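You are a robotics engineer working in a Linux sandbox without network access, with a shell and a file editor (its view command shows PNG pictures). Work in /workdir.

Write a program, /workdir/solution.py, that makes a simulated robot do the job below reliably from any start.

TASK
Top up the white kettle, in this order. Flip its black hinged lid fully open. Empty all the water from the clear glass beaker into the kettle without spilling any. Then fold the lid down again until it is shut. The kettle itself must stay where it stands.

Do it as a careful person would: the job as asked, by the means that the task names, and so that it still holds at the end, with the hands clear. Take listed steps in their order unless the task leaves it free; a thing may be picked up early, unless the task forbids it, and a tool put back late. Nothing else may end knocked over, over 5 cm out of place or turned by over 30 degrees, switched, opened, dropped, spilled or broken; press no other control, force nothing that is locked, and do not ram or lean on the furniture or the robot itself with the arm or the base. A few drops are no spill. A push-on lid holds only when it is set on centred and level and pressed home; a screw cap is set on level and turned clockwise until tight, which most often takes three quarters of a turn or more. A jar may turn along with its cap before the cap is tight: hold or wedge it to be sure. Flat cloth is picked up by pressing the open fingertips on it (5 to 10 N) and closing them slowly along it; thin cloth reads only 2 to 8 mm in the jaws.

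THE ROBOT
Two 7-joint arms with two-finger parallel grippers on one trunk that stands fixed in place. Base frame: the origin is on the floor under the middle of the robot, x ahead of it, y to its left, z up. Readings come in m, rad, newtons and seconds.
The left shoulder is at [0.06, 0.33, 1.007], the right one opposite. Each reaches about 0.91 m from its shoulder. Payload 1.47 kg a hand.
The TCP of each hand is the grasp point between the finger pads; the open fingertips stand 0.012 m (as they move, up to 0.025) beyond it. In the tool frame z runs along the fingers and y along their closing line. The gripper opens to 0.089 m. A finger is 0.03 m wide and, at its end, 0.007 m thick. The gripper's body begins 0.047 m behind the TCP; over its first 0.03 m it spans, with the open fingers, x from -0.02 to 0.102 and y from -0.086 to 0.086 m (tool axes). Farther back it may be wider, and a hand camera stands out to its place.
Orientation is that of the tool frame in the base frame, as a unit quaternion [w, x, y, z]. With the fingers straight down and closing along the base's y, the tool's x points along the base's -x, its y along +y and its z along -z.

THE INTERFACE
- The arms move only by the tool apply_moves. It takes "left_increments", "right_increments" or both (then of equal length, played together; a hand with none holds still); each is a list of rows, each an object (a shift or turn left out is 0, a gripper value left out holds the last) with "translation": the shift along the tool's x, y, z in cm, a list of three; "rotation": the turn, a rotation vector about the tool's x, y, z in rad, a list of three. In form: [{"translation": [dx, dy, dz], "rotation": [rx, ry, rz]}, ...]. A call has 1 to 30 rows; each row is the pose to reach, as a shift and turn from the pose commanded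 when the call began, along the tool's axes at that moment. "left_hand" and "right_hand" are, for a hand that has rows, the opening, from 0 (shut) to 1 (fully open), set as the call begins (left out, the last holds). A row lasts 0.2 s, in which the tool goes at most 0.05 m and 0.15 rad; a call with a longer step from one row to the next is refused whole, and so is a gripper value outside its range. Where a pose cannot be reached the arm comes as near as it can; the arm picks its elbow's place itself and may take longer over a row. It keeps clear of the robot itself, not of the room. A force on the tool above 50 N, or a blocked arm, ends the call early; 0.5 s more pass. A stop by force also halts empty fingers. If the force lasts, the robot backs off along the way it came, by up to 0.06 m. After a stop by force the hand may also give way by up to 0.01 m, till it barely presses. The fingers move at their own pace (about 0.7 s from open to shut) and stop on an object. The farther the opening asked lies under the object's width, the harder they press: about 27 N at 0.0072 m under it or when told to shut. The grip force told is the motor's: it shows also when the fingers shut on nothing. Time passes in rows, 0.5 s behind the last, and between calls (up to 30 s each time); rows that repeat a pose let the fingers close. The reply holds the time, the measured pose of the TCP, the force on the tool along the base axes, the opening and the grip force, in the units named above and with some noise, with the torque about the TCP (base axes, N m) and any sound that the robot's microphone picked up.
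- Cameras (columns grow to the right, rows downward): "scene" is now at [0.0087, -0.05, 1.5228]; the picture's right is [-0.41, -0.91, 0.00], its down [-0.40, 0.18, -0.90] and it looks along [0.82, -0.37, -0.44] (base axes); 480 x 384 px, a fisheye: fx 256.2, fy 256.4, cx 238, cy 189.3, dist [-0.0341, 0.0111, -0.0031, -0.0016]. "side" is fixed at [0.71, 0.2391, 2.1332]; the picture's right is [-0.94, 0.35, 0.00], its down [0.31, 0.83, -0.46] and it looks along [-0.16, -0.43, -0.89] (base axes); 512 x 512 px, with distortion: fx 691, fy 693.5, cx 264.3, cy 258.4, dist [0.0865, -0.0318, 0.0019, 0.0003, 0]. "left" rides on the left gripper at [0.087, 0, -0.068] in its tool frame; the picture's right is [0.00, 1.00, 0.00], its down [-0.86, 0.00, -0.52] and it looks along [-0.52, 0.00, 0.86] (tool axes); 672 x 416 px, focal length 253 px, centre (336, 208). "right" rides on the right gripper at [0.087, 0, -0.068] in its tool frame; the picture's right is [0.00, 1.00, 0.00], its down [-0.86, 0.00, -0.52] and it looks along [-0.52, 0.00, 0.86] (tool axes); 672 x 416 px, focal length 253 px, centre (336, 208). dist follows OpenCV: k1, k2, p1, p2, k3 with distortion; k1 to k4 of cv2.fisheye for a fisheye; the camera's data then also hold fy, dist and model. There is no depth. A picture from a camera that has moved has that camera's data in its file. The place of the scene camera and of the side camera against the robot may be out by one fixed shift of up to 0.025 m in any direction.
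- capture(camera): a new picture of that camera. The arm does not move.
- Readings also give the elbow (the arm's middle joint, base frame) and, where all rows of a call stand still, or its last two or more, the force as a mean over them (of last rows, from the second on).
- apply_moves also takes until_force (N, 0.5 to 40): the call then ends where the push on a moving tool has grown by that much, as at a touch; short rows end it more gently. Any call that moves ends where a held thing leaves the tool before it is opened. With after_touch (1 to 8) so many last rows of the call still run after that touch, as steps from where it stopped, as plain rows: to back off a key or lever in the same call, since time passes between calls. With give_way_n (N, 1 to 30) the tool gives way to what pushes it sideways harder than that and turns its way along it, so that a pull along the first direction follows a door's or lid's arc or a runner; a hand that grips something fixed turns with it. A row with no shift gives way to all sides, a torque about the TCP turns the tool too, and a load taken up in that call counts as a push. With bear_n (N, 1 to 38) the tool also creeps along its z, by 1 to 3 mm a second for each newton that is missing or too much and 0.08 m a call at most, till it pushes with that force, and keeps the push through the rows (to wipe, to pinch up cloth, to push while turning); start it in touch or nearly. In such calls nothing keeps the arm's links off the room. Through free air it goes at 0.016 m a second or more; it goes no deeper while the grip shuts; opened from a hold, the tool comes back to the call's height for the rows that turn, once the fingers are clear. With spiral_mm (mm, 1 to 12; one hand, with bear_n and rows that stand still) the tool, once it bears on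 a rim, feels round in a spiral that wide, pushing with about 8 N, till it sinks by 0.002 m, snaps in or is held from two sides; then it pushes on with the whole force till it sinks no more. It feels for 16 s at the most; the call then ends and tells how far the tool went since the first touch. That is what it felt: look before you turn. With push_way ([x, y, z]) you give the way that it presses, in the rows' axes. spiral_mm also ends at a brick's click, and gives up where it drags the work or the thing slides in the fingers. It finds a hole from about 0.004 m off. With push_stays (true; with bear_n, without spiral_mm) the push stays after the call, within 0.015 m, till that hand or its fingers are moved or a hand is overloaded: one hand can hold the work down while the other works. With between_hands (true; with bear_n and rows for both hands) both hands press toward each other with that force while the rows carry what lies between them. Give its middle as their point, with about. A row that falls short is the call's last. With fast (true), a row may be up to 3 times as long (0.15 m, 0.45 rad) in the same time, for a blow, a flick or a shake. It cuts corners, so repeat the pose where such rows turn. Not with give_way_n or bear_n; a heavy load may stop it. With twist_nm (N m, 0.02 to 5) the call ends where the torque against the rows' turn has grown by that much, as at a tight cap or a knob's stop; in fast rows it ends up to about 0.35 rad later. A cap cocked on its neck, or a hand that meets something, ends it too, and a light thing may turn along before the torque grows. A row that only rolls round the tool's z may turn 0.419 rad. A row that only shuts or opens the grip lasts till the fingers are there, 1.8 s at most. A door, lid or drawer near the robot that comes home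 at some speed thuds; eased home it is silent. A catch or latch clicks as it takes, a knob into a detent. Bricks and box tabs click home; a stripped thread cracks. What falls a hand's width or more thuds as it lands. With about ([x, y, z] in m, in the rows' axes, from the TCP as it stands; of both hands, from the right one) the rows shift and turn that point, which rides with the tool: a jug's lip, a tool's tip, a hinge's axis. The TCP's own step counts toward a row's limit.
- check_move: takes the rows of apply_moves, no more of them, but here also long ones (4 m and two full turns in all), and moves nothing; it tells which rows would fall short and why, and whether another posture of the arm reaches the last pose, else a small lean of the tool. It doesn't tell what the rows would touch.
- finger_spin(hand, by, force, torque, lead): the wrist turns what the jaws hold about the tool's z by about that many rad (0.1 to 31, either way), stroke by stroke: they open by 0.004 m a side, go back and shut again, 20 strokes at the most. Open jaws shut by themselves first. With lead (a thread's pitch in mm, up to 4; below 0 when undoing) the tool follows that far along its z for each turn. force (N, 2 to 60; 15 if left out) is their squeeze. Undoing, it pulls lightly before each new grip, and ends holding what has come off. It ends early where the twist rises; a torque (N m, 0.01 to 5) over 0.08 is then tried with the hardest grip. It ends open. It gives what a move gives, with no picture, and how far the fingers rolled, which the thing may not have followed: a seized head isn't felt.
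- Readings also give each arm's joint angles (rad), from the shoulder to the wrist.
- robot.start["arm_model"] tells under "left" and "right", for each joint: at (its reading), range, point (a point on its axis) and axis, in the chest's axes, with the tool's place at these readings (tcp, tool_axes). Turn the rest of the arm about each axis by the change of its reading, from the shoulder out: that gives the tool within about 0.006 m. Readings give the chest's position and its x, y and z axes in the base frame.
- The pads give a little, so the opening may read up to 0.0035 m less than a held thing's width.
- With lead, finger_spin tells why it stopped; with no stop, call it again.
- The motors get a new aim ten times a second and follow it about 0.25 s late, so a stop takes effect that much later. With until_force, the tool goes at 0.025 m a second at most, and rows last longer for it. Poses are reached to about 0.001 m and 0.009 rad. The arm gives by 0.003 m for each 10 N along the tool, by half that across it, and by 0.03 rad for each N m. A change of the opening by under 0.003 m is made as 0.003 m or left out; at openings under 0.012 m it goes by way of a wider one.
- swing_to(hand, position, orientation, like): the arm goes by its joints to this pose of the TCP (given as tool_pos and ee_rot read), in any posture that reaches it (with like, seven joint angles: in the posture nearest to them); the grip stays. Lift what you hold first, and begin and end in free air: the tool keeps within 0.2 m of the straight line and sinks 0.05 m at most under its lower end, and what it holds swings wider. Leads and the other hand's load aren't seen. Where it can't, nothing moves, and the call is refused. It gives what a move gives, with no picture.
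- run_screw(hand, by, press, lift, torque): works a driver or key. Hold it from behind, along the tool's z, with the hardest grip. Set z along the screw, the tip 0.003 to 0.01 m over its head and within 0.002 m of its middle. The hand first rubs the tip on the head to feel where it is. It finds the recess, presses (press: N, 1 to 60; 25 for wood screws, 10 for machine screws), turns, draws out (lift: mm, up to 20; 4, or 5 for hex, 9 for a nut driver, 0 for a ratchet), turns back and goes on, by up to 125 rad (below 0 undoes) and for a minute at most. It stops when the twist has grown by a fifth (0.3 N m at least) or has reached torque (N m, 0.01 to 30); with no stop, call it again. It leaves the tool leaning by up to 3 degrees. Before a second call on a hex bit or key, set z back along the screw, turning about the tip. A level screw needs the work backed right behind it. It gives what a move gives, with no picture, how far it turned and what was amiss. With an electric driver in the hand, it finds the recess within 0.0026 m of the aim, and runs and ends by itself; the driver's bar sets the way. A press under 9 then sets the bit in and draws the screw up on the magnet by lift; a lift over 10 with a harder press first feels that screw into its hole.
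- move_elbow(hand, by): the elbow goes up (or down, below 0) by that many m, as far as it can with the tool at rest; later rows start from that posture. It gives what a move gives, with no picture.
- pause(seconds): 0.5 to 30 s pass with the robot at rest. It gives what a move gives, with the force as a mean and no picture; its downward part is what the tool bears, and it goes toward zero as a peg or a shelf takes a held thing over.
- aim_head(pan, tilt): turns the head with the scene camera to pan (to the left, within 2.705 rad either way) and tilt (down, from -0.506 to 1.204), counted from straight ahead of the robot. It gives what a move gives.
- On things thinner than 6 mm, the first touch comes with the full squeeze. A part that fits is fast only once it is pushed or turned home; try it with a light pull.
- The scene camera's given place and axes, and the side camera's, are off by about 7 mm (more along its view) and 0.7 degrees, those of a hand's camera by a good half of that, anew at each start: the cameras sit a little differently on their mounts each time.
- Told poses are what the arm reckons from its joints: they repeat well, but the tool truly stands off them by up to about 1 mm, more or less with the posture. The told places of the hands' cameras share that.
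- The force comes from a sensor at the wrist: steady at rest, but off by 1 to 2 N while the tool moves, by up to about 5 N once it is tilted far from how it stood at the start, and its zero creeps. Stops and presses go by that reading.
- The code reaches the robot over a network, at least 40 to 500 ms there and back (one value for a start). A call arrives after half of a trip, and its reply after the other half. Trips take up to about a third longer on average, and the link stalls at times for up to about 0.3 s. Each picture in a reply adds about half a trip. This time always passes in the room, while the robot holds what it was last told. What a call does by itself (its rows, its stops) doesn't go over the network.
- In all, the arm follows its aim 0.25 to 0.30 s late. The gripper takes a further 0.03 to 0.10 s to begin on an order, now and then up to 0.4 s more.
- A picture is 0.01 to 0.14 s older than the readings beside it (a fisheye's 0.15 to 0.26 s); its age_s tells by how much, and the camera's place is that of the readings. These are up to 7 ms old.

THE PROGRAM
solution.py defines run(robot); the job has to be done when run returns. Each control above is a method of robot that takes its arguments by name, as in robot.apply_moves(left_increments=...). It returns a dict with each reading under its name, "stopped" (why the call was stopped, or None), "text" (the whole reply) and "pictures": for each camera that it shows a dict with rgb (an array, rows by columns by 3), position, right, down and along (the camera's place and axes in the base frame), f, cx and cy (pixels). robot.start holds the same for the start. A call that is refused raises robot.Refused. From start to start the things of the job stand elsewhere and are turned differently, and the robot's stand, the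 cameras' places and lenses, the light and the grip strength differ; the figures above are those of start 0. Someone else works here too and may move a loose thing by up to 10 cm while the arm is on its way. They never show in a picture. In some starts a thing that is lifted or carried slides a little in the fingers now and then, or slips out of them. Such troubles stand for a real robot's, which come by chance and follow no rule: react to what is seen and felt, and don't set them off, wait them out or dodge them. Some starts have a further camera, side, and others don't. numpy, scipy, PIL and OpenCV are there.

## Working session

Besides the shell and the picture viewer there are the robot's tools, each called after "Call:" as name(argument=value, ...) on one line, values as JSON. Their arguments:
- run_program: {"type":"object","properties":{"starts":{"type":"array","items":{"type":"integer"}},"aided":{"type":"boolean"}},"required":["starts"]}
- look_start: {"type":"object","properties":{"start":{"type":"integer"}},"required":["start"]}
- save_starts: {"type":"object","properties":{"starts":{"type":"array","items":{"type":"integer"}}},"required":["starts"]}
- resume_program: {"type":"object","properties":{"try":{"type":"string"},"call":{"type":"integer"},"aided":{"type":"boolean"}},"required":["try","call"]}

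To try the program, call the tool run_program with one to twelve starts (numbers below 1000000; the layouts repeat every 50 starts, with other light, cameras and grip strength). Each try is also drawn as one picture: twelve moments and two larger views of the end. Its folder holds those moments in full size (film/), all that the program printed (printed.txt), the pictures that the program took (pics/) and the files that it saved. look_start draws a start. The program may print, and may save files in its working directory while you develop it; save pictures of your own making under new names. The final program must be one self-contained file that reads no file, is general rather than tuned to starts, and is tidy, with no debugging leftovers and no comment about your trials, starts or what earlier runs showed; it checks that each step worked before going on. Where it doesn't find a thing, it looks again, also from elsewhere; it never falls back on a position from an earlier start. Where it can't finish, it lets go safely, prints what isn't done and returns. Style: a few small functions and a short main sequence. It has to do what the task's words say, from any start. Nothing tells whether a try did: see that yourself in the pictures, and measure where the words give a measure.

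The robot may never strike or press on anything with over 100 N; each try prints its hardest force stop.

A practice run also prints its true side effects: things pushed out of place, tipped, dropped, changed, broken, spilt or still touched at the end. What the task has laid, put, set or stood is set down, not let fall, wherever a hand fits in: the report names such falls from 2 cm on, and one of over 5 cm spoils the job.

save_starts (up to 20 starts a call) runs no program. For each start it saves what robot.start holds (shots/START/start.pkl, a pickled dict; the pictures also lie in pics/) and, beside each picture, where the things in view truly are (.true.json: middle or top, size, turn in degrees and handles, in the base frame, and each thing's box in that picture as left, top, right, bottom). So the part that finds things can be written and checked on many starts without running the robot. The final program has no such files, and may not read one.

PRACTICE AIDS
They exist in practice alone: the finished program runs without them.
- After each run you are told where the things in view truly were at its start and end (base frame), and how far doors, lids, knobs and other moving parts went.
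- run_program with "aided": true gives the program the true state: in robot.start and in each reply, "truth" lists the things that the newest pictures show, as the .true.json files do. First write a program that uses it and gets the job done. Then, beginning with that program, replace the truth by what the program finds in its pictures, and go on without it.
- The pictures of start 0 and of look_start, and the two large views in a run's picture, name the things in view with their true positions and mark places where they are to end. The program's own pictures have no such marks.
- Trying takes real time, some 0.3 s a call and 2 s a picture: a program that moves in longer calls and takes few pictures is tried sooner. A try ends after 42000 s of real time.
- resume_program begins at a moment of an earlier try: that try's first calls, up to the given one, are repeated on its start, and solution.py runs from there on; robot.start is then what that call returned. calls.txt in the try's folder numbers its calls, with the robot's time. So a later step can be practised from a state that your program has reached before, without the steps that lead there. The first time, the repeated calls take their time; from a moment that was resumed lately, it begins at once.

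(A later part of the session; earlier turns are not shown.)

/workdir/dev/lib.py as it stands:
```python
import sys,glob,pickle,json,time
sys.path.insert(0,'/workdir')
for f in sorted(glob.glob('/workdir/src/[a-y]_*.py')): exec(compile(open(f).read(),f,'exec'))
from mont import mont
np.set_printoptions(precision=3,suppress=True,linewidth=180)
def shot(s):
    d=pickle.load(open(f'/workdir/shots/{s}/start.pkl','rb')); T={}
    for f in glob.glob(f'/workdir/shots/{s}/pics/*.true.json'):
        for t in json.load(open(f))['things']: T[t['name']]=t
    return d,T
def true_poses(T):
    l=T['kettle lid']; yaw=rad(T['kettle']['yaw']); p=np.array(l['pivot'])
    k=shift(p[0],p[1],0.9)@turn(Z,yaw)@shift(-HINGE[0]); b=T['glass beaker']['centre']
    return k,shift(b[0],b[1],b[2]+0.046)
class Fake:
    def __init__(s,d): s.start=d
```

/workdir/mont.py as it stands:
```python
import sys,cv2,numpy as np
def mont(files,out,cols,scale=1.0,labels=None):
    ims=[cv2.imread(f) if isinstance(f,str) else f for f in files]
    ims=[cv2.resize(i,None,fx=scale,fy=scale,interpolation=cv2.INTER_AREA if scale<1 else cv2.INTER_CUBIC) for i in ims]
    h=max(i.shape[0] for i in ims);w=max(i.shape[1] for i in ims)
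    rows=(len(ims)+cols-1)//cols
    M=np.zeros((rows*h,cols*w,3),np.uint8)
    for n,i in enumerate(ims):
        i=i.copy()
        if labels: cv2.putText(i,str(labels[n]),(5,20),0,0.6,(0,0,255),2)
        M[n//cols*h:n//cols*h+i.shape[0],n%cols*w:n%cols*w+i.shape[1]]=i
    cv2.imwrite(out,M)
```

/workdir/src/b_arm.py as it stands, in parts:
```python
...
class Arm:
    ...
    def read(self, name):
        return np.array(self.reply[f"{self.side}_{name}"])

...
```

Call:
run_program(starts=[8,10,11,15,18,22,25,27,29,30,32,38], aided=true)

```text
start 8: the program ran to its end; ended at 213 s after 125 calls; force stops 0; side effects: none; picture: runs/015_start8/film.png
truly, at the start (base frame, m): kettle lid middle [0.613, -0.014, 1.099], turned to -0.0 degrees (shut 0.0, open 82.0); glass beaker middle [0.69, -0.216, 0.946], turned 2.0 degrees; kettle middle [0.606, 0.013, 0.998], turned 105.0 degrees
truly, at the end (base frame, m): kettle lid middle [0.613, -0.017, 1.099], turned to -0.0 degrees (shut 0.0, open 82.0); glass beaker middle [0.683, -0.22, 0.946], turned -9.0 degrees; kettle middle [0.607, 0.011, 0.998], turned 104.0 degrees
truly, parts that move: kettle lid turns from 0 (shut) to 82 (open) degrees: -0 at the start, -0 to 82 on the way, -0 at the end; kettle switch turns from 0 (shut) to 14 (open) degrees: -0 at the start, -0 to -0 on the way, 0 at the end; compounding scale tare key slides from 0 (shut) to 2 (open) mm: -0 at the start, -0 to -0 on the way, -0 at the end; tube crimper front jaw slides from -40 (shut) to 1 (open) mm: -33.2 at the start, -33.2 to -33.2 on the way, -33.2 at the end
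SWING FAIL left [-0.3  -0.65  0.    1.75  0.    1.55  0.  ] [-1.548 -0.834  0.387  1.693  0.703  1.827 -0.602]
SWING FAIL right [-0.3  -0.65  0.    1.75  0.    1.55  0.  ] [-1.545 -0.834  0.387  1.693  0.702  1.829 -0.606]
lid right 2.50558400631463e-06 [-75.781  36.242  36.294] 0.5225240590601923
grip 0.0236 [-1.   0.  -1.1]
lift [-1.8 -3.6 -4.8 -2.4 -1.3 -0.1  0.6  0.8 -0.2  0.3 -0.3 -1.  -1.3 -1.7]
open [-0.9 -2.5 -3.4]
82.0
grasp right 4.284245018806271 [31.174 21.498 41.314  7.075 79.795] [ 0.076 -0.018 -0.095 -0.04   0.02 ]
f near [-1.  -0.6 -1.3]
f at [-0.7 -0.8 -1.4] grip 0.0704 [-0.7 -0.9 -1.2] 28.0
weight [ 0.1  0.4 -1.9]
{'name': 'glass beaker', 'centre': [0.566, -0.102, 1.181], 'size': [0.072, 0.07, 0.092], 'yaw': 20.0, 'tilt': 2, 'foot_top_z': [1.133, 1.229]}
off [-0.    -0.001 -0.001]
{'name': 'glass beaker', 'centre': [0.677, -0.072, 1.169], 'size': [0.072, 0.07, 0.092], 'yaw': 19.0, 'tilt': 25, 'foot_top_z': [1.106, 1.232]}
poured True 4.599999999999994 None [ 2.241 -0.581 -1.648  2.082 -0.237 -0.483 -2.361]
{'name': 'glass beaker', 'centre': [0.66, -0.052, 1.223], 'size': [0.072, 0.07, 0.092], 'yaw': 85.0, 'tilt': 112, 'foot_top_z': [1.159, 1.287]}
lost [-0.2  0.1  0.5]
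{'name': 'glass beaker', 'centre': [0.681, -0.222, 0.957], 'size': [0.072, 0.07, 0.092], 'yaw': -10.0, 'tilt': 7, 'foot_top_z': [0.905, 1.008]}
empty [-0.1  0.1 -0.9]
touch True 0.012805033279237099
lid left 1.6541689010212374e-06 [-74.783  26.929  26.971] 0.42192340186688376
grip 0.0236 [-0.2 -0.8 -2.4]
click at -2.0 click
press [3.4 3.2 2.7 3.  2.1 3.4 3.9 4.2 5.  5.3 5.4]
-0.0
time 167.4

start 10: the program ran to its end; ended at 216 s after 126 calls; force stops 0; side effects: none; picture: runs/015_start10/film.png
truly, at the start (base frame, m): kettle lid middle [0.667, 0.202, 1.099], turned to -0.0 degrees (shut 0.0, open 82.0); glass beaker middle [0.64, -0.218, 0.946], turned 94.0 degrees; kettle middle [0.66, 0.175, 0.998], turned -102.0 degrees
truly, at the end (base frame, m): kettle lid middle [0.663, 0.206, 1.099], turned to -0.0 degrees (shut 0.0, open 82.0); glass beaker middle [0.64, -0.218, 0.946], turned 94.0 degrees; kettle middle [0.659, 0.178, 0.998], turned -99.0 degrees
truly, parts that move: kettle lid turns from 0 (shut) to 82 (open) degrees: -0 at the start, -0 to 82 on the way, -0 at the end; kettle switch turns from 0 (shut) to 14 (open) degrees: -0 at the start, -0 to -0 on the way, 0 at the end
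SWING FAIL left [-0.3  -0.65  0.    1.75  0.    1.55  0.  ] [-1.548 -0.836  0.389  1.693  0.702  1.827 -0.602]
SWING FAIL right [-0.3  -0.65  0.    1.75  0.    1.55  0.  ] [-1.545 -0.836  0.389  1.693  0.702  1.827 -0.602]
lid left 1.8005022362724874e-08 [67.899 43.942 43.937] 0.3041539925241127
grip 0.0238 [ 1.4 -1.6  0.2]
lift [ -2.   -3.9  -6.   -6.9  -7.9  -8.3  -9.3 -15.6 -15.6 -15.1 -15.8 -16.3 -16.5 -16.3]
open [  0.1   1.4 -12.9]
81.8
grasp left 5.369629918428255 [ 26.897  20.    -21.271 -26.718 -95.071] [ 0.067 -0.01  -0.149 -0.026  0.002]
f near [0.3 0.4 0.2]
f at [0.2 0.4 0. ] grip 0.0698 [-0.3  0.   0.4] 28.1
weight [ 0.2 -0.1 -2.3]
{'name': 'glass beaker', 'centre': [0.534, 0.238, 1.164], 'size': [0.072, 0.07, 0.092], 'yaw': 94.0, 'tilt': 0, 'foot_top_z': [1.118, 1.21]}
off [0.002 0.001 0.002]
{'name': 'glass beaker', 'centre': [0.688, 0.281, 1.165], 'size': [0.072, 0.07, 0.092], 'yaw': 97.0, 'tilt': 25, 'foot_top_z': [1.104, 1.227]}
poured True 3.700000000000017 None [-0.283  0.426  0.122  1.826 -0.92  -1.136 -1.26 ]
{'name': 'glass beaker', 'centre': [0.701, 0.243, 1.209], 'size': [0.072, 0.07, 0.092], 'yaw': 164.0, 'tilt': 112, 'foot_top_z': [1.148, 1.27]}
lost [-0.2  0.1  1. ]
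{'name': 'glass beaker', 'centre': [0.639, -0.218, 0.964], 'size': [0.072, 0.07, 0.092], 'yaw': 94.0, 'tilt': 0, 'foot_top_z': [0.918, 1.01]}
empty [ 0.   0.1 -0.8]
touch True 0.00012960730322819636
lid left 1.9641014827497356e-06 [49.435 39.384 39.43 ] 0.4387469864526892
grip 0.0238 [ 0.1 -0.1  0.1]
click at -2.5 click
press [ 1.3  1.6  1.7  2.2  2.2  3.3  3.7  4.8  5.9  6.  11.  13.3]
-0.0
time 215.5

start 11: the program ran to its end; ended at 215 s after 123 calls; force stops 0; side effects: none; picture: runs/015_start11/film.png
truly, at the start (base frame, m): kettle lid middle [0.689, 0.129, 1.099], turned to -0.0 degrees (shut 0.0, open 82.0); glass beaker middle [0.733, -0.17, 0.946], turned 156.0 degrees; kettle middle [0.661, 0.129, 0.998], turned -179.0 degrees
truly, at the end (base frame, m): kettle lid middle [0.685, 0.125, 1.099], turned to -0.0 degrees (shut 0.0, open 82.0); glass beaker middle [0.733, -0.166, 0.946], turned 156.0 degrees; kettle middle [0.657, 0.125, 0.998], turned -179.0 degrees
truly, parts that move: kettle lid turns from 0 (shut) to 82 (open) degrees: -0 at the start, -0 to 82 on the way, -0 at the end; kettle switch turns from 0 (shut) to 14 (open) degrees: -0 at the start, -0 to -0 on the way, 0 at the end; compounding scale tare key slides from 0 (shut) to 2 (open) mm: -0 at the start, -0 to -0 on the way, -0 at the end; tube crimper front jaw slides from -40 (shut) to 1 (open) mm: -33.2 at the start, -33.2 to -33.2 on the way, -33.2 at the end; tube crimper lever turns from -50 (shut) to 0 (open) degrees: -50 at the start, -50 to -50 on the way, -50 at the end
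SWING FAIL left [-0.3  -0.65  0.    1.75  0.    1.55  0.  ] [-1.546 -0.838  0.389  1.695  0.698  1.826 -0.607]
SWING FAIL right [-0.3  -0.65  0.    1.75  0.    1.55  0.  ] [-1.545 -0.834  0.389  1.693  0.702  1.827 -0.604]
lid right 0.2881211579032768 [-160.564   42.33    59.41 ] 0.6
grip 0.024 [-0.3 -0.3  0.1]
lift [ 0.3 -0.7 -0.7 -1.6 -2.  -4.4 -7.4  3.8  2.6  2.9  2.6  2.8  1.7  0.7]
open [1.2 0.  3.4]
82.0
grasp right 7.013291610752115 [-38.093  28.264  12.805  -1.859  80.589] [ 0.147 -0.015 -0.027 -0.131  0.014]
f near [-0.2 -0.3  0.2]
f at [-0.2 -0.3 -0.1] grip 0.0691 [ 0.  -0.7  0.4] 24.1
weight [-0.1 -0.1 -1.9]
{'name': 'glass beaker', 'centre': [0.712, -0.042, 1.212], 'size': [0.072, 0.07, 0.092], 'yaw': -129.0, 'tilt': 0, 'foot_top_z': [1.166, 1.259]}
off [ 0.001  0.001 -0.002]
{'name': 'glass beaker', 'centre': [0.75, 0.074, 1.218], 'size': [0.072, 0.07, 0.092], 'yaw': -130.0, 'tilt': 25, 'foot_top_z': [1.159, 1.277]}
poured True 3.700000000000017 None [ 0.119  0.597  0.85   1.187 -2.107  0.737 -0.312]
{'name': 'glass beaker', 'centre': [0.735, 0.089, 1.294], 'size': [0.072, 0.07, 0.092], 'yaw': -145.0, 'tilt': 112, 'foot_top_z': [1.239, 1.349]}
lost [0.  0.  1.5]
{'name': 'glass beaker', 'centre': [0.733, -0.166, 0.967], 'size': [0.072, 0.07, 0.092], 'yaw': 157.0, 'tilt': 0, 'foot_top_z': [0.921, 1.013]}
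empty [-0.1  0.  -0.3]
touch True -0.00013571816012547533
lid left 0.013402488776166899 [-204.744   61.363   63.084] 0.21201317645818674
grip 0.0236 [-0.1  1.   0. ]
click at -1.0 click
press [-0.3 -0.7  0.2  0.6  1.4  1.4  2.7  5.7  5.6]
-0.0
time 174.2

start 15: the program ran to its end; ended at 206 s after 125 calls; force stops 0; side effects: none; picture: runs/015_start15/film.png
truly, at the start (base frame, m): kettle lid middle [0.626, -0.009, 1.099], turned to -0.0 degrees (shut 0.0, open 82.0); glass beaker middle [0.696, -0.446, 0.946], turned -10.0 degrees; kettle middle [0.601, -0.022, 0.998], turned -152.0 degrees; kettle switch middle [0.534, 0.052, 0.922], turned to -0.0 degrees (shut 0.0, open 14.0)
truly, at the end (base frame, m): kettle lid middle [0.623, -0.011, 1.099], turned to -0.0 degrees (shut 0.0, open 82.0); glass beaker middle [0.696, -0.447, 0.946], turned -10.0 degrees; kettle middle [0.598, -0.023, 0.998], turned -153.0 degrees
truly, parts that move: kettle lid turns from 0 (shut) to 82 (open) degrees: -0 at the start, -0 to 82 on the way, -0 at the end; kettle switch turns from 0 (shut) to 14 (open) degrees: -0 at the start, -0 to -0 on the way, 0 at the end; compounding scale tare key slides from 0 (shut) to 2 (open) mm: -0 at the start, -0 to -0 on the way, -0 at the end; tube crimper front jaw slides from -40 (shut) to 1 (open) mm: -33.2 at the start, -33.2 to -33.2 on the way, -33.2 at the end; tube crimper lever turns from -50 (shut) to 0 (open) degrees: -50 at the start, -50 to -50 on the way, -50 at the end; tube crimper rear jaw slides from -40 (shut) to 1 (open) mm: -33.2 at the start, -33.2 to -33.2 on the way, -33.2 at the end
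SWING FAIL right [-0.3  -0.65  0.    1.75  0.    1.55  0.  ] [-1.546 -0.833  0.393  1.689  0.7    1.829 -0.606]
lid left 0.005804405160117279 [151.078  60.145  62.392] 0.6
grip 0.0237 [ 0.4  1.5 -0.1]
lift [  0.    0.   -1.1  -2.2  -2.4  -3.6 -13.1   0.4   2.8   1.8   1.    1.6   1.4   1.2]
open [-0.2  0.9  5.7]
82.0
grasp right 6.42946187338166 [-18.41   21.07  -54.403   4.413 -83.267] [ 0.146 -0.017  0.016 -0.059  0.064]
f near [-0.7  2.3  1.7]
f at [-0.8  2.4  1.8] grip 0.0705 [-0.7  2.6  1.8] 27.9
weight [ 0.1 -0.3 -2.1]
{'name': 'glass beaker', 'centre': [0.672, -0.009, 1.225], 'size': [0.072, 0.07, 0.092], 'yaw': -10.0, 'tilt': 0, 'foot_top_z': [1.178, 1.271]}
off [-0.001  0.001 -0.   ]
{'name': 'glass beaker', 'centre': [0.664, 0.066, 1.214], 'size': [0.072, 0.07, 0.092], 'yaw': -10.0, 'tilt': 25, 'foot_top_z': [1.155, 1.274]}
poured True 3.6999999999999886 None [-1.368 -0.888  1.562  1.737  0.55  -0.141  2.313]
{'name': 'glass beaker', 'centre': [0.651, 0.048, 1.291], 'size': [0.072, 0.07, 0.092], 'yaw': -20.0, 'tilt': 112, 'foot_top_z': [1.235, 1.347]}
lost [0.  0.1 0.9]
{'name': 'glass beaker', 'centre': [0.696, -0.447, 0.966], 'size': [0.072, 0.07, 0.092], 'yaw': -10.0, 'tilt': 0, 'foot_top_z': [0.92, 1.012]}
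empty [ 0.2  0.1 -0.8]
touch True 0.00019407020757156168
lid left 9.228315500574337e-05 [59.128 24.966 25.284] 0.5655707345670964
grip 0.0237 [-1.2  0.7 -0.1]
click at -2.5 click
press [-0.7 -0.3  0.5  0.5  1.4  1.3  2.9  3.1  4.7  3.9  9.4 12.6]
-0.0
time 162.2

start 18: the program ran to its end; ended at 221 s after 125 calls; force stops 0; side effects: none; picture: runs/015_start18/film.png
truly, at the start (base frame, m): kettle lid middle [0.601, -0.037, 1.099], turned to -0.0 degrees (shut 0.0, open 82.0); glass beaker middle [0.633, -0.362, 0.946], turned -122.0 degrees; kettle middle [0.577, -0.052, 0.998], turned -148.0 degrees
truly, at the end (base frame, m): kettle lid middle [0.599, -0.035, 1.099], turned to -0.0 degrees (shut 0.0, open 82.0); glass beaker middle [0.634, -0.36, 0.946], turned -115.0 degrees; kettle middle [0.576, -0.05, 0.998], turned -147.0 degrees
truly, parts that move: kettle lid turns from 0 (shut) to 82 (open) degrees: -0 at the start, -0 to 82 on the way, -0 at the end; kettle switch turns from 0 (shut) to 14 (open) degrees: -0 at the start, -0 to -0 on the way, 0 at the end; compounding scale tare key slides from 0 (shut) to 2 (open) mm: -0 at the start, -0 to -0 on the way, -0 at the end; tube crimper front jaw slides from -40 (shut) to 1 (open) mm: -33.2 at the start, -33.2 to -33.2 on the way, -33.2 at the end; tube crimper lever turns from -50 (shut) to 0 (open) degrees: -50 at the start, -50 to -50 on the way, -50 at the end
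SWING FAIL right [-0.3  -0.65  0.    1.75  0.    1.55  0.  ] [-1.548 -0.838  0.389  1.696  0.703  1.826 -0.602]
lid left 3.970475602778976e-09 [69.424 52.358 52.36 ] 0.38179086957373903
grip 0.024 [-0.6  0.1  0.3]
lift [-1.8 -3.5 -5.4 -6.8  1.1  3.3  3.1  2.2  2.1  2.6  1.4 -1.9 -2.  -1.9]
open [ 2.   2.5 -0.2]
82.0
grasp right 6.250347499419477 [-30.637  20.814 -68.095  -6.974 -66.378] [ 0.135 -0.015  0.056 -0.107  0.098]
f near [ 0.7  0.4 -0.4]
f at [ 0.2  0.  -0.3] grip 0.0705 [ 0.4  0.7 -0.4] 27.7
weight [ 0.4  0.3 -2. ]
{'name': 'glass beaker', 'centre': [0.681, -0.08, 1.261], 'size': [0.072, 0.07, 0.092], 'yaw': -120.0, 'tilt': 0, 'foot_top_z': [1.215, 1.307]}
off [ 0.001 -0.    -0.001]
{'name': 'glass beaker', 'centre': [0.628, 0.046, 1.206], 'size': [0.072, 0.07, 0.092], 'yaw': -122.0, 'tilt': 25, 'foot_top_z': [1.145, 1.267]}
poured True 4.0 None [-1.164 -0.686  1.461  1.808  0.548  0.098  2.232]
{'name': 'glass beaker', 'centre': [0.631, 0.023, 1.282], 'size': [0.072, 0.07, 0.092], 'yaw': 112.0, 'tilt': 112, 'foot_top_z': [1.223, 1.342]}
lost [ 0.2 -0.2  1.1]
{'name': 'glass beaker', 'centre': [0.634, -0.36, 0.966], 'size': [0.072, 0.07, 0.092], 'yaw': -117.0, 'tilt': 1, 'foot_top_z': [0.919, 1.013]}
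empty [ 0.2  0.1 -1.6]
touch True 0.0007094220028344145
lid left 3.553576811726404e-07 [55.592 41.339 41.32 ] 0.3491874155764236
grip 0.024 [ 1.  -0.2  2.7]
click at -2.5 click
press [0.4 1.  2.  2.7 3.9 4.  5.6 6.  5.4 5.5 6.  6.6]
-0.0
time 175.4

start 22: the program ran to its end; ended at 209 s after 123 calls; force stops 0; side effects: none; picture: runs/015_start22/film.png
truly, at the start (base frame, m): kettle lid middle [0.649, 0.154, 1.099], turned to -0.0 degrees (shut 0.0, open 82.0); glass beaker middle [0.734, -0.224, 0.946], turned -29.0 degrees; kettle middle [0.65, 0.126, 0.998], turned -87.0 degrees
truly, at the end (base frame, m): kettle lid middle [0.65, 0.155, 1.099], turned to -0.0 degrees (shut 0.0, open 82.0); glass beaker middle [0.736, -0.224, 0.946], turned -29.0 degrees; kettle middle [0.651, 0.127, 0.998], turned -87.0 degrees
truly, parts that move: kettle lid turns from 0 (shut) to 82 (open) degrees: -0 at the start, -0 to 82 on the way, -0 at the end; kettle switch turns from 0 (shut) to 14 (open) degrees: -0 at the start, -0 to -0 on the way, 0 at the end; compounding scale tare key slides from 0 (shut) to 2 (open) mm: -0 at the start, -0 to -0 on the way, -0 at the end; tube crimper front jaw slides from -40 (shut) to 1 (open) mm: -33.2 at the start, -33.2 to -33.2 on the way, -33.2 at the end
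SWING FAIL left [-0.3  -0.65  0.    1.75  0.    1.55  0.  ] [-1.546 -0.834  0.387  1.693  0.7    1.827 -0.6  ]
SWING FAIL right [-0.3  -0.65  0.    1.75  0.    1.55  0.  ] [-1.545 -0.834  0.389  1.693  0.702  1.827 -0.602]
lid left 2.7168981018386895e-07 [76.946 37.351 37.333] 0.38422020551983693
grip 0.0237 [-0.3 -1.8  1.5]
lift [ 0.5 -1.4 -2.4 -1.6 -0.5  0.9  1.2  1.7  2.2  2.   2.1  1.8  2.2  2.1]
open [-0.7  2.4 -4.1]
82.0
grasp right 6.206164228230712 [ 24.284  23.689 -22.407   4.201 -70.863] [ 0.132 -0.012 -0.123 -0.07   0.062]
f near [-0.1  0.1 -0.3]
f at [ 0.  -0.5  0.1] grip 0.0703 [-0.3 -0.3  0.1] 27.9
weight [-0.1  0.4 -2. ]
{'name': 'glass beaker', 'centre': [0.495, 0.141, 1.224], 'size': [0.072, 0.07, 0.092], 'yaw': -48.0, 'tilt': 0, 'foot_top_z': [1.178, 1.27]}
off [-0.001 -0.001  0.   ]
{'name': 'glass beaker', 'centre': [0.608, 0.229, 1.201], 'size': [0.072, 0.07, 0.092], 'yaw': -47.0, 'tilt': 25, 'foot_top_z': [1.142, 1.26]}
poured True 3.700000000000017 None [ 1.321  0.599 -1.04   1.248  1.915  0.833  0.59 ]
{'name': 'glass beaker', 'centre': [0.616, 0.208, 1.278], 'size': [0.072, 0.07, 0.092], 'yaw': 107.0, 'tilt': 112, 'foot_top_z': [1.223, 1.333]}
lost [-0.1 -0.2  0.8]
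{'name': 'glass beaker', 'centre': [0.735, -0.224, 0.966], 'size': [0.072, 0.07, 0.092], 'yaw': -29.0, 'tilt': 0, 'foot_top_z': [0.92, 1.012]}
empty [-0.1  0.5 -1.2]
touch True 0.00018761017968926819
lid left 6.566346338333457e-09 [75.397 34.527 34.524] 0.09714337313930262
grip 0.0241 [-1.1  0.2  0.6]
click at -1.0 click
press [2.2 2.6 3.4 3.7 4.  4.6 4.2 4.7 4.5]
-0.0
time 166.4

start 25: the program ran to its end; ended at 202 s after 121 calls; force stops 0; side effects: none; picture: runs/015_start25/film.png
truly, at the start (base frame, m): kettle lid middle [0.591, 0.238, 1.099], turned to -0.0 degrees (shut 0.0, open 82.0); glass beaker middle [0.722, -0.129, 0.946], turned 40.0 degrees; kettle middle [0.583, 0.265, 0.998], turned 109.0 degrees
truly, at the end (base frame, m): kettle lid middle [0.591, 0.237, 1.099], turned to -0.0 degrees (shut 0.0, open 82.0); glass beaker middle [0.721, -0.125, 0.946], turned 43.0 degrees; kettle middle [0.583, 0.263, 0.998], turned 109.0 degrees
truly, parts that move: kettle lid turns from 0 (shut) to 82 (open) degrees: -0 at the start, -0 to 82 on the way, -0 at the end; kettle switch turns from 0 (shut) to 14 (open) degrees: -0 at the start, -0 to -0 on the way, 0 at the end; compounding scale tare key slides from 0 (shut) to 2 (open) mm: -0 at the start, -0 to -0 on the way, -0 at the end; tube crimper front jaw slides from -40 (shut) to 1 (open) mm: -33.2 at the start, -33.2 to -33.2 on the way, -33.2 at the end
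SWING FAIL left [-0.3  -0.65  0.    1.75  0.    1.55  0.  ] [-1.546 -0.831  0.389  1.691  0.7    1.829 -0.606]
lid left 1.0262684025247692e-08 [-71.629  45.281  45.285] 0.10815145163478057
grip 0.0239 [-1.  -1.1 -1.4]
lift [-1.  -3.  -4.1 -5.  -3.  -1.9 -2.7 -2.7 -3.4 -2.3 -3.1 -2.6 -2.2 -3.2]
open [ 0.9 -2.5 -2.9]
82.0
grasp right 3.49974449769428 [-24.833  30.837  45.216  38.036  69.407] [ 0.047 -0.008  0.026 -0.04   0.026]
f near [ 0.1  0.3 -0.1]
f at [ 0.1  0.3 -0.2] grip 0.0697 [ 0.1 -0.2  0.5] 27.9
weight [ 0.2 -0.3 -2.3]
{'name': 'glass beaker', 'centre': [0.657, 0.155, 1.187], 'size': [0.072, 0.07, 0.092], 'yaw': 119.0, 'tilt': 1, 'foot_top_z': [1.141, 1.234]}
off [-0.001  0.    -0.001]
{'name': 'glass beaker', 'centre': [0.646, 0.182, 1.17], 'size': [0.072, 0.07, 0.092], 'yaw': 117.0, 'tilt': 25, 'foot_top_z': [1.109, 1.231]}
poured True 3.6999999999999886 None [ 0.007  0.974  1.148  1.162 -1.915 -0.012 -1.03 ]
{'name': 'glass beaker', 'centre': [0.637, 0.234, 1.196], 'size': [0.072, 0.07, 0.092], 'yaw': 46.0, 'tilt': 112, 'foot_top_z': [1.136, 1.255]}
lost [ 0.1 -0.3  1.3]
{'name': 'glass beaker', 'centre': [0.72, -0.125, 0.964], 'size': [0.072, 0.07, 0.092], 'yaw': 44.0, 'tilt': 3, 'foot_top_z': [0.915, 1.012]}
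empty [-0.2 -0.4 -0.9]
touch True 0.003343373351185952
lid left 7.916384098317746e-07 [-48.888  60.553  60.582] 0.3885521579115801
grip 0.0237 [2.1 0.7 2.8]
click at -0.5 click
press [-0.1  1.   1.1  1.   1.8  0.9  1.7  2.1]
-0.0
time 162.3

start 27: the program ran to its end; ended at 212 s after 126 calls; force stops 0; side effects: none; picture: runs/015_start27/film.png
truly, at the start (base frame, m): kettle lid middle [0.594, 0.177, 1.099], turned to -0.0 degrees (shut 0.0, open 82.0); glass beaker middle [0.688, -0.388, 0.946], turned 27.0 degrees; kettle middle [0.582, 0.151, 0.998], turned -114.0 degrees
truly, at the end (base frame, m): kettle lid middle [0.593, 0.177, 1.099], turned to -0.0 degrees (shut 0.0, open 82.0); glass beaker middle [0.688, -0.391, 0.946], turned 27.0 degrees; kettle middle [0.581, 0.152, 0.998], turned -112.0 degrees
truly, parts that move: kettle lid turns from 0 (shut) to 82 (open) degrees: -0 at the start, -0 to 81.9 on the way, -0 at the end; kettle switch turns from 0 (shut) to 14 (open) degrees: -0 at the start, -0 to -0 on the way, 0 at the end; compounding scale tare key slides from 0 (shut) to 2 (open) mm: -0 at the start, -0 to -0 on the way, -0 at the end; tube crimper front jaw slides from -40 (shut) to 1 (open) mm: -33.2 at the start, -33.2 to -33.2 on the way, -33.2 at the end; tube crimper lever turns from -50 (shut) to 0 (open) degrees: -50 at the start, -50 to -50 on the way, -50 at the end
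SWING FAIL left [-0.3  -0.65  0.    1.75  0.    1.55  0.  ] [-1.546 -0.838  0.387  1.698  0.703  1.824 -0.609]
SWING FAIL right [-0.3  -0.65  0.    1.75  0.    1.55  0.  ] [-1.543 -0.838  0.387  1.698  0.702  1.826 -0.6  ]
lid left 3.0008133161793106e-07 [35.832 62.06  62.042] 0.582852030963253
grip 0.0239 [1.  0.5 0.1]
lift [  0.   -1.6  -3.4  -3.5  -6.3  -8.2 -10.7 -10.9   1.2   1.    0.    0.6   0.1   0. ]
open [0.5 0.4 3. ]
81.9
grasp right 6.7180972771156435 [-44.169  21.328 -29.64    9.028 -92.657] [ 0.145 -0.012 -0.006 -0.06   0.113]
f near [1.  0.6 0.2]
f at [0.6 0.6 0.3] grip 0.0688 [0.5 1.4 0.6] 27.7
weight [ 0.1  0.2 -2.2]
{'name': 'glass beaker', 'centre': [0.585, 0.185, 1.275], 'size': [0.072, 0.07, 0.092], 'yaw': 85.0, 'tilt': 0, 'foot_top_z': [1.228, 1.321]}
off [-0.001  0.001  0.   ]
{'name': 'glass beaker', 'centre': [0.59, 0.263, 1.212], 'size': [0.072, 0.07, 0.092], 'yaw': 84.0, 'tilt': 25, 'foot_top_z': [1.153, 1.272]}
poured True 3.8000000000000114 None [-1.724 -0.665  2.351  1.44   0.382 -0.515  2.012]
{'name': 'glass beaker', 'centre': [0.582, 0.242, 1.289], 'size': [0.072, 0.07, 0.092], 'yaw': -46.0, 'tilt': 112, 'foot_top_z': [1.233, 1.345]}
lost [0.1 0.5 1.4]
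{'name': 'glass beaker', 'centre': [0.688, -0.391, 0.965], 'size': [0.072, 0.07, 0.092], 'yaw': 27.0, 'tilt': 0, 'foot_top_z': [0.919, 1.012]}
empty [ 0.3 -0.1 -1.1]
touch True 0.0001191375979683329
lid left 7.44294560724205e-08 [45.782 36.945 36.936] 0.16090032407107166
grip 0.0236 [-1.6  0.   0.2]
click at -2.0 click
press [ 0.7  1.   0.4  2.   3.   3.9  3.7  5.5  5.3 10.5 15.1]
-0.0
time 169.9

start 29: the program crashed; ended at 137 s after 77 calls; force stops 0; side effects: none; picture: runs/015_start29/film.png
truly, at the start (base frame, m): kettle lid middle [0.67, 0.208, 1.099], turned to -0.0 degrees (shut 0.0, open 82.0); glass beaker middle [0.568, -0.106, 0.946], turned 150.0 degrees; kettle middle [0.646, 0.192, 0.998], turned -145.0 degrees
truly, at the end (base frame, m): kettle lid middle [0.62, 0.175, 1.156], turned to 81.9 degrees (shut 0.0, open 82.0); glass beaker middle [0.578, -0.107, 0.946], turned 154.0 degrees; kettle middle [0.637, 0.188, 0.998], turned -143.0 degrees; ointment spatula middle [0.82, -0.02, 0.908], turned 95.0 degrees; lid middle [0.84, -0.3, 1.028], turned -90.0 degrees; lid middle [0.9, -0.19, 1.073], turned -90.0 degrees; brown medicine bottle middle [0.84, -0.3, 0.966], turned -90.0 degrees; purified water bottle middle [0.9, -0.19, 0.989], turned -90.0 degrees; kettle switch middle [0.56, 0.252, 0.922], turned to 0.0 degrees (shut 0.0, open 14.0)
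truly, parts that move: kettle lid turns from 0 (shut) to 82 (open) degrees: -0 at the start, -0 to 81.9 on the way, 81.9 at the end; kettle switch turns from 0 (shut) to 14 (open) degrees: -0 at the start, -0 to -0 on the way, 0 at the end; compounding scale tare key slides from 0 (shut) to 2 (open) mm: -0 at the start, -0 to -0 on the way, -0 at the end
SWING FAIL left [-0.3  -0.65  0.    1.75  0.    1.55  0.  ] [-1.545 -0.841  0.387  1.698  0.7    1.826 -0.604]
SWING FAIL right [-0.3  -0.65  0.    1.75  0.    1.55  0.  ] [-1.545 -0.836  0.389  1.695  0.702  1.827 -0.602]
lid left 2.3076028655609747e-07 [-200.946   62.838   62.822] 0.5083764087666033
grip 0.0237 [-0.1  0.1  0.2]
lift [  0.1   0.7  -0.8  -0.8  -2.1  -5.   -8.1 -13.1 -13.  -15.  -14.9 -15.5 -15.5 -16.5]
open [  0.9  -1.4 -11.8]
81.9
grasp left 5.485431648406474 [ 38.719  21.343 -43.342   1.007 -33.948] [ 0.11  -0.005  0.055 -0.029  0.107]
f near [ 0.3 -0.7  0.8]
f at [ 0.  -0.6  0.5] grip 0.0693 [-0.2 -1.5  1.1] 27.9
weight [ 0.1 -0.2 -2. ]
Traceback (most recent call last):
  File "solution.py", line 506, in run
    a.follow(stops[1]@grip,0.02); a.follow(legs(stops[1:3],6)@grip,0.02,0.08); look(a,'carried'); print(T['glass beaker'])
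    ~~~~~~~~^^^^^^^^^^^^^^^^^^^^
  File "solution.py", line 258, in follow
    raise Failed(f"the {self.side} arm stopped short ({self.reply['stopped'] or 'out of reach'})")
<run_path>.Failed: the left arm stopped short (stopped in row 7 (left hand): the held thing left the tool; the commanded pose is now the measured one)

start 30: the program ran to its end; ended at 217 s after 122 calls; force stops 0; side effects: none; picture: runs/015_start30/film.png
truly, at the start (base frame, m): kettle lid middle [0.648, -0.008, 1.099], turned to -0.0 degrees (shut 0.0, open 82.0); glass beaker middle [0.663, -0.38, 0.946], turned 170.0 degrees; kettle middle [0.62, -0.006, 0.998], turned 178.0 degrees
truly, at the end (base frame, m): kettle lid middle [0.646, -0.008, 1.099], turned to -0.0 degrees (shut 0.0, open 82.0); glass beaker middle [0.665, -0.379, 0.946], turned 171.0 degrees; kettle middle [0.618, -0.007, 0.998], turned 178.0 degrees
truly, parts that move: kettle lid turns from 0 (shut) to 82 (open) degrees: -0 at the start, -0 to 82 on the way, -0 at the end; kettle switch turns from 0 (shut) to 14 (open) degrees: -0 at the start, -0 to -0 on the way, 0 at the end; compounding scale tare key slides from 0 (shut) to 2 (open) mm: -0 at the start, -0 to -0 on the way, -0 at the end; tube crimper front jaw slides from -40 (shut) to 1 (open) mm: -33.2 at the start, -33.2 to -33.2 on the way, -33.2 at the end; tube crimper lever turns from -50 (shut) to 0 (open) degrees: -50 at the start, -50 to -50 on the way, -50 at the end
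SWING FAIL right [-0.3  -0.65  0.    1.75  0.    1.55  0.  ] [-1.546 -0.838  0.391  1.693  0.698  1.826 -0.602]
lid right 0.005993581864400247 [-174.391   58.811   60.692] 0.263365597781662
grip 0.0236 [ 2.7 -1.5  1. ]
lift [ 0.4 -0.8 -2.6 -3.2 -4.7 -6.8 -9.9  0.9  1.4  0.  -0.2 -0.2  0.3 -0.5]
open [ 0.  -0.1  1.6]
81.9
grasp right 5.97031249324373 [-22.227  26.839  43.913  -9.723  45.37 ] [ 0.123 -0.013 -0.14  -0.11   0.112]
f near [-0.2 -0.1  0. ]
f at [-0.3 -0.4  0.3] grip 0.0705 [ 0.2 -1.1  1.2] 28.2
weight [ 0.5  0.1 -2.1]
{'name': 'glass beaker', 'centre': [0.55, -0.162, 1.273], 'size': [0.072, 0.07, 0.092], 'yaw': -84.0, 'tilt': 1, 'foot_top_z': [1.227, 1.32]}
off [-0.    -0.001 -0.003]
{'name': 'glass beaker', 'centre': [0.701, -0.066, 1.194], 'size': [0.072, 0.07, 0.092], 'yaw': -86.0, 'tilt': 25, 'foot_top_z': [1.132, 1.256]}
poured True 4.5 None [ 1.077  0.347 -0.518  1.248 -0.901  1.059 -1.04 ]
{'name': 'glass beaker', 'centre': [0.678, -0.053, 1.269], 'size': [0.072, 0.07, 0.092], 'yaw': 167.0, 'tilt': 112, 'foot_top_z': [1.207, 1.331]}
lost [ 0.  -0.5  0.9]
{'name': 'glass beaker', 'centre': [0.665, -0.379, 0.967], 'size': [0.072, 0.07, 0.092], 'yaw': 171.0, 'tilt': 0, 'foot_top_z': [0.921, 1.013]}
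empty [ 0.4  0.2 -1.1]
touch True -0.00048785842045717676
lid right 0.012164292128230654 [-84.153  22.541  22.609] 0.6
grip 0.0236 [-0.1  1.5 -0.8]
click at -1.0 click
press [0.7 0.1 0.  0.3 1.8 1.6 2.2 2.8 1.7]
-0.0
time 217.2

start 32: the program crashed; ended at 139 s after 77 calls; force stops 0; side effects: none; picture: runs/015_start32/film.png
truly, at the start (base frame, m): kettle lid middle [0.684, 0.172, 1.099], turned to -0.0 degrees (shut 0.0, open 82.0); glass beaker middle [0.607, -0.266, 0.946], turned 160.0 degrees; kettle middle [0.658, 0.18, 0.998], turned 164.0 degrees
truly, at the end (base frame, m): kettle lid middle [0.64, 0.182, 1.155], turned to 76.1 degrees (shut 0.0, open 82.0); glass beaker middle [0.608, -0.265, 0.946], turned 162.0 degrees; kettle middle [0.656, 0.179, 0.998], turned 165.0 degrees; lid middle [0.84, -0.25, 1.028], turned -90.0 degrees; brown medicine bottle middle [0.84, -0.25, 0.966], turned -90.0 degrees; lid middle [0.9, -0.14, 1.073], turned -90.0 degrees; purified water bottle middle [0.9, -0.14, 0.989], turned -90.0 degrees; ointment spatula middle [0.82, 0.03, 0.908], turned 95.0 degrees; ointment tube middle [0.9, -0.48, 0.962], turned -90.0 degrees; ointment tube middle [0.9, -0.55, 0.962], turned -90.0 degrees
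truly, parts that move: kettle lid turns from 0 (shut) to 82 (open) degrees: -0 at the start, -0 to 76.1 on the way, 76.1 at the end; kettle switch turns from 0 (shut) to 14 (open) degrees: -0 at the start, -0 to -0 on the way, 0 at the end; compounding scale tare key slides from 0 (shut) to 2 (open) mm: -0 at the start, -0 to -0 on the way, -0 at the end
SWING FAIL left [-0.3  -0.65  0.    1.75  0.    1.55  0.  ] [-1.545 -0.836  0.387  1.696  0.702  1.824 -0.602]
SWING FAIL right [-0.3  -0.65  0.    1.75  0.    1.55  0.  ] [-1.543 -0.834  0.387  1.696  0.703  1.826 -0.602]
lid left 0.17628236479207526 [-177.53    65.801   74.503] 0.4858497394919681
grip 0.0237 [ 2.  -1.7 -0.3]
lift [ -0.2  -1.1  -0.8  -2.   -1.8  -3.4  -4.8  -5.7  -8.8 -10.4 -11.1 -11.8 -11.8   0.8]
open [-0.9 -1.4  5.5]
76.1
grasp left 6.357743565234256 [-11.997  20.     67.818   8.124  68.555] [ 0.122 -0.016 -0.135 -0.059  0.048]
f near [-0.3  0.1 -0.1]
f at [-0.5  0.1 -0.1] grip 0.0704 [-0.7  0.3  0.2] 27.8
weight [ 0.4  0.  -2.1]
Traceback (most recent call last):
  File "solution.py", line 506, in run
    a.follow(stops[1]@grip,0.02); a.follow(legs(stops[1:3],6)@grip,0.02,0.08); look(a,'carried'); print(T['glass beaker'])
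    ~~~~~~~~^^^^^^^^^^^^^^^^^^^^
  File "solution.py", line 258, in follow
    raise Failed(f"the {self.side} arm stopped short ({self.reply['stopped'] or 'out of reach'})")
<run_path>.Failed: the left arm stopped short (stopped in row 6 (left hand): the held thing left the tool; the commanded pose is now the measured one)

start 38: the program ran to its end; ended at 228 s after 126 calls; force stops 0; side effects: none; picture: runs/015_start38/film.png
truly, at the start (base frame, m): kettle lid middle [0.718, 0.06, 1.099], turned to -0.0 degrees (shut 0.0, open 82.0); glass beaker middle [0.744, -0.226, 0.946], turned 96.0 degrees; kettle middle [0.69, 0.066, 0.998], turned 170.0 degrees
truly, at the end (base frame, m): kettle lid middle [0.718, 0.058, 1.099], turned to -0.0 degrees (shut 0.0, open 82.0); glass beaker middle [0.742, -0.222, 0.946], turned 100.0 degrees; kettle middle [0.691, 0.064, 0.998], turned 170.0 degrees
truly, parts that move: kettle lid turns from 0 (shut) to 82 (open) degrees: -0 at the start, -0 to 82 on the way, -0 at the end; kettle switch turns from 0 (shut) to 14 (open) degrees: -0 at the start, -0 to -0 on the way, 0 at the end; compounding scale tare key slides from 0 (shut) to 2 (open) mm: -0 at the start, -0 to -0 on the way, -0 at the end; tube crimper front jaw slides from -40 (shut) to 1 (open) mm: -33.2 at the start, -33.2 to -33.2 on the way, -33.2 at the end; tube crimper lever turns from -50 (shut) to 0 (open) degrees: -50 at the start, -50 to -50 on the way, -50 at the end
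SWING FAIL left [-0.3  -0.65  0.    1.75  0.    1.55  0.  ] [-1.546 -0.834  0.391  1.693  0.7    1.826 -0.602]
SWING FAIL right [-0.3  -0.65  0.    1.75  0.    1.55  0.  ] [-1.555 -0.838  0.387  1.695  0.709  1.831 -0.607]
lid right 0.21765217381848376 [-155.519   44.37    59.401] 0.234652243250017
grip 0.0237 [ 1.2 -1.6  0.3]
lift [ 0.3  0.5 -0.8 -1.6 -1.2 -6.4 -2.7 -0.1 -0.3 -0.4 -0.4 -0.3 -0.8  0.2]
open [-1.   0.4  3.7]
82.0
grasp right 6.679757358199349 [-37.915  27.747  23.365  12.131  81.859] [ 0.144 -0.011 -0.036 -0.018  0.11 ]
f near [0.  0.1 0.5]
f at [-0.1  0.2  0.5] grip 0.0691 [ 0.1 -0.4  1.2] 20.8
weight [0.2 0.1 0.4]
{'name': 'glass beaker', 'centre': [0.728, 0.0, 1.258], 'size': [0.072, 0.07, 0.092], 'yaw': 175.0, 'tilt': 0, 'foot_top_z': [1.212, 1.304]}
off [ 0.001  0.002 -0.016]
{'name': 'glass beaker', 'centre': [0.775, 0.001, 1.215], 'size': [0.072, 0.07, 0.092], 'yaw': 178.0, 'tilt': 25, 'foot_top_z': [1.152, 1.278]}
poured True 4.200000000000017 None [-0.26   0.712  1.14   1.215 -2.365  0.332 -0.257]
{'name': 'glass beaker', 'centre': [0.77, 0.029, 1.292], 'size': [0.072, 0.07, 0.092], 'yaw': -107.0, 'tilt': 112, 'foot_top_z': [1.228, 1.355]}
lost [0.  0.3 1. ]
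{'name': 'glass beaker', 'centre': [0.741, -0.222, 0.962], 'size': [0.072, 0.07, 0.092], 'yaw': 100.0, 'tilt': 1, 'foot_top_z': [0.915, 1.009]}
empty [ 0.1 -0.1 -0.9]
touch True 0.005057061855175071
lid left 0.2984110655891899 [204.177  42.019  58.024] 0.5401417932203518
grip 0.0237 [1.3 0.7 0. ]
click at -2.5 click
press [-1.2 -0.5 -0.6  0.2  0.4  2.8  2.7  3.2  4.   3.9  3.6  4. ]
-0.0
time 183.5
```

```bash
cd /workdir; export OMP_NUM_THREADS=1; ls runs/015_start10/film; python3 -c "
exec(open('dev/lib.py').read())
for s in (10,29,32):
    P=pickle.load(open(f'runs/015_start{s}/pics.pkl','rb'))
    for p in P:
        T={t['name']:t for t in p['truth']}
        if 'kettle' in T and ('after' in p['tag'] or 'knob' in p['tag']): print(s,p['tag'],T['kettle'],T.get('kettle lid',{}).get('now'))
"; cat runs/015_start10/calls.txt | sed -n 34,62p | tr '\n' ';'
```

```text
00_0s.png
01_17s.png
02_31s.png
03_50s.png
04_71s.png
05_84s.png
06_101s.png
07_113s.png
08_140s.png
09_166s.png
10_188s.png
11_216s.png
10 near knob 0 {'name': 'kettle', 'centre': [0.66, 0.175, 0.998], 'size': [0.219, 0.156, 0.196], 'yaw': -102.0, 'tilt': 0, 'foot_top_z': [0.9, 1.096], 'handles': [[0.64, 0.083, 1.013]]} -0.0
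10 home after 82 {'name': 'kettle', 'centre': [0.658, 0.178, 0.998], 'size': [0.219, 0.156, 0.196], 'yaw': -99.0, 'tilt': 0, 'foot_top_z': [0.9, 1.096], 'handles': [[0.643, 0.086, 1.013]]} 81.8
10 over after 82 {'name': 'kettle', 'centre': [0.658, 0.178, 0.998], 'size': [0.219, 0.156, 0.196], 'yaw': -99.0, 'tilt': 0, 'foot_top_z': [0.9, 1.096], 'handles': [[0.643, 0.086, 1.013]]} 81.8
10 near knob 82 {'name': 'kettle', 'centre': [0.658, 0.178, 0.998], 'size': [0.219, 0.156, 0.196], 'yaw': -99.0, 'tilt': 0, 'foot_top_z': [0.9, 1.096], 'handles': [[0.643, 0.086, 1.013]]} 81.8
10 home after 0 {'name': 'kettle', 'centre': [0.659, 0.178, 0.998], 'size': [0.219, 0.156, 0.196], 'yaw': -99.0, 'tilt': 0, 'foot_top_z': [0.9, 1.096], 'handles': [[0.644, 0.086, 1.013]]} -0.0
10 over after 0 {'name': 'kettle', 'centre': [0.659, 0.178, 0.998], 'size': [0.219, 0.156, 0.196], 'yaw': -99.0, 'tilt': 0, 'foot_top_z': [0.9, 1.096], 'handles': [[0.644, 0.086, 1.013]]} -0.0
29 near knob 0 {'name': 'kettle', 'centre': [0.646, 0.192, 0.998], 'size': [0.219, 0.156, 0.196], 'yaw': -145.0, 'tilt': 0, 'foot_top_z': [0.9, 1.096], 'handles': [[0.57, 0.138, 1.013]]} -0.0
29 home after 82 {'name': 'kettle', 'centre': [0.637, 0.188, 0.998], 'size': [0.219, 0.156, 0.196], 'yaw': -143.0, 'tilt': 0, 'foot_top_z': [0.9, 1.096], 'handles': [[0.562, 0.133, 1.013]]} 81.9
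29 over after 82 {'name': 'kettle', 'centre': [0.637, 0.188, 0.998], 'size': [0.219, 0.156, 0.196], 'yaw': -143.0, 'tilt': 0, 'foot_top_z': [0.9, 1.096], 'handles': [[0.562, 0.133, 1.013]]} 81.9
32 near knob 0 {'name': 'kettle', 'centre': [0.658, 0.18, 0.998], 'size': [0.219, 0.156, 0.196], 'yaw': 164.0, 'tilt': 0, 'foot_top_z': [0.9, 1.096], 'handles': [[0.568, 0.205, 1.013]]} -0.0
32 home after 82 {'name': 'kettle', 'centre': [0.656, 0.179, 0.998], 'size': [0.219, 0.156, 0.196], 'yaw': 165.0, 'tilt': 0, 'foot_top_z': [0.9, 1.096], 'handles': [[0.565, 0.203, 1.013]]} 76.1
32 over after 82 {'name': 'kettle', 'centre': [0.656, 0.179, 0.998], 'size': [0.219, 0.156, 0.196], 'yaw': 165.0, 'tilt': 0, 'foot_top_z': [0.9, 1.096], 'handles': [[0.565, 0.203, 1.013]]} 76.1
34 62.1 s apply_moves;35 62.2 s capture;36 63.2 s apply_moves;37 65.2 s apply_moves;38 66.4 s apply_moves;39 67.5 s pause;40 69.1 s apply_moves;41 70.1 s apply_moves;42 70.9 s apply_moves;43 71.7 s apply_moves;44 72.5 s apply_moves;45 73.3 s apply_moves;46 74.1 s apply_moves;47 74.9 s apply_moves;48 75.8 s apply_moves;49 76.6 s apply_moves;50 77.4 s apply_moves;51 78.3 s apply_moves;52 79.1 s apply_moves;53 79.9 s apply_moves;54 84.3 s apply_moves;55 85.4 s pause;56 88.4 s apply_moves;57 90.2 s apply_moves;58 94.0 s apply_moves;59 95.2 s apply_moves;60 95.3 s capture;61 97.5 s apply_moves;62 97.6 s capture;
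```

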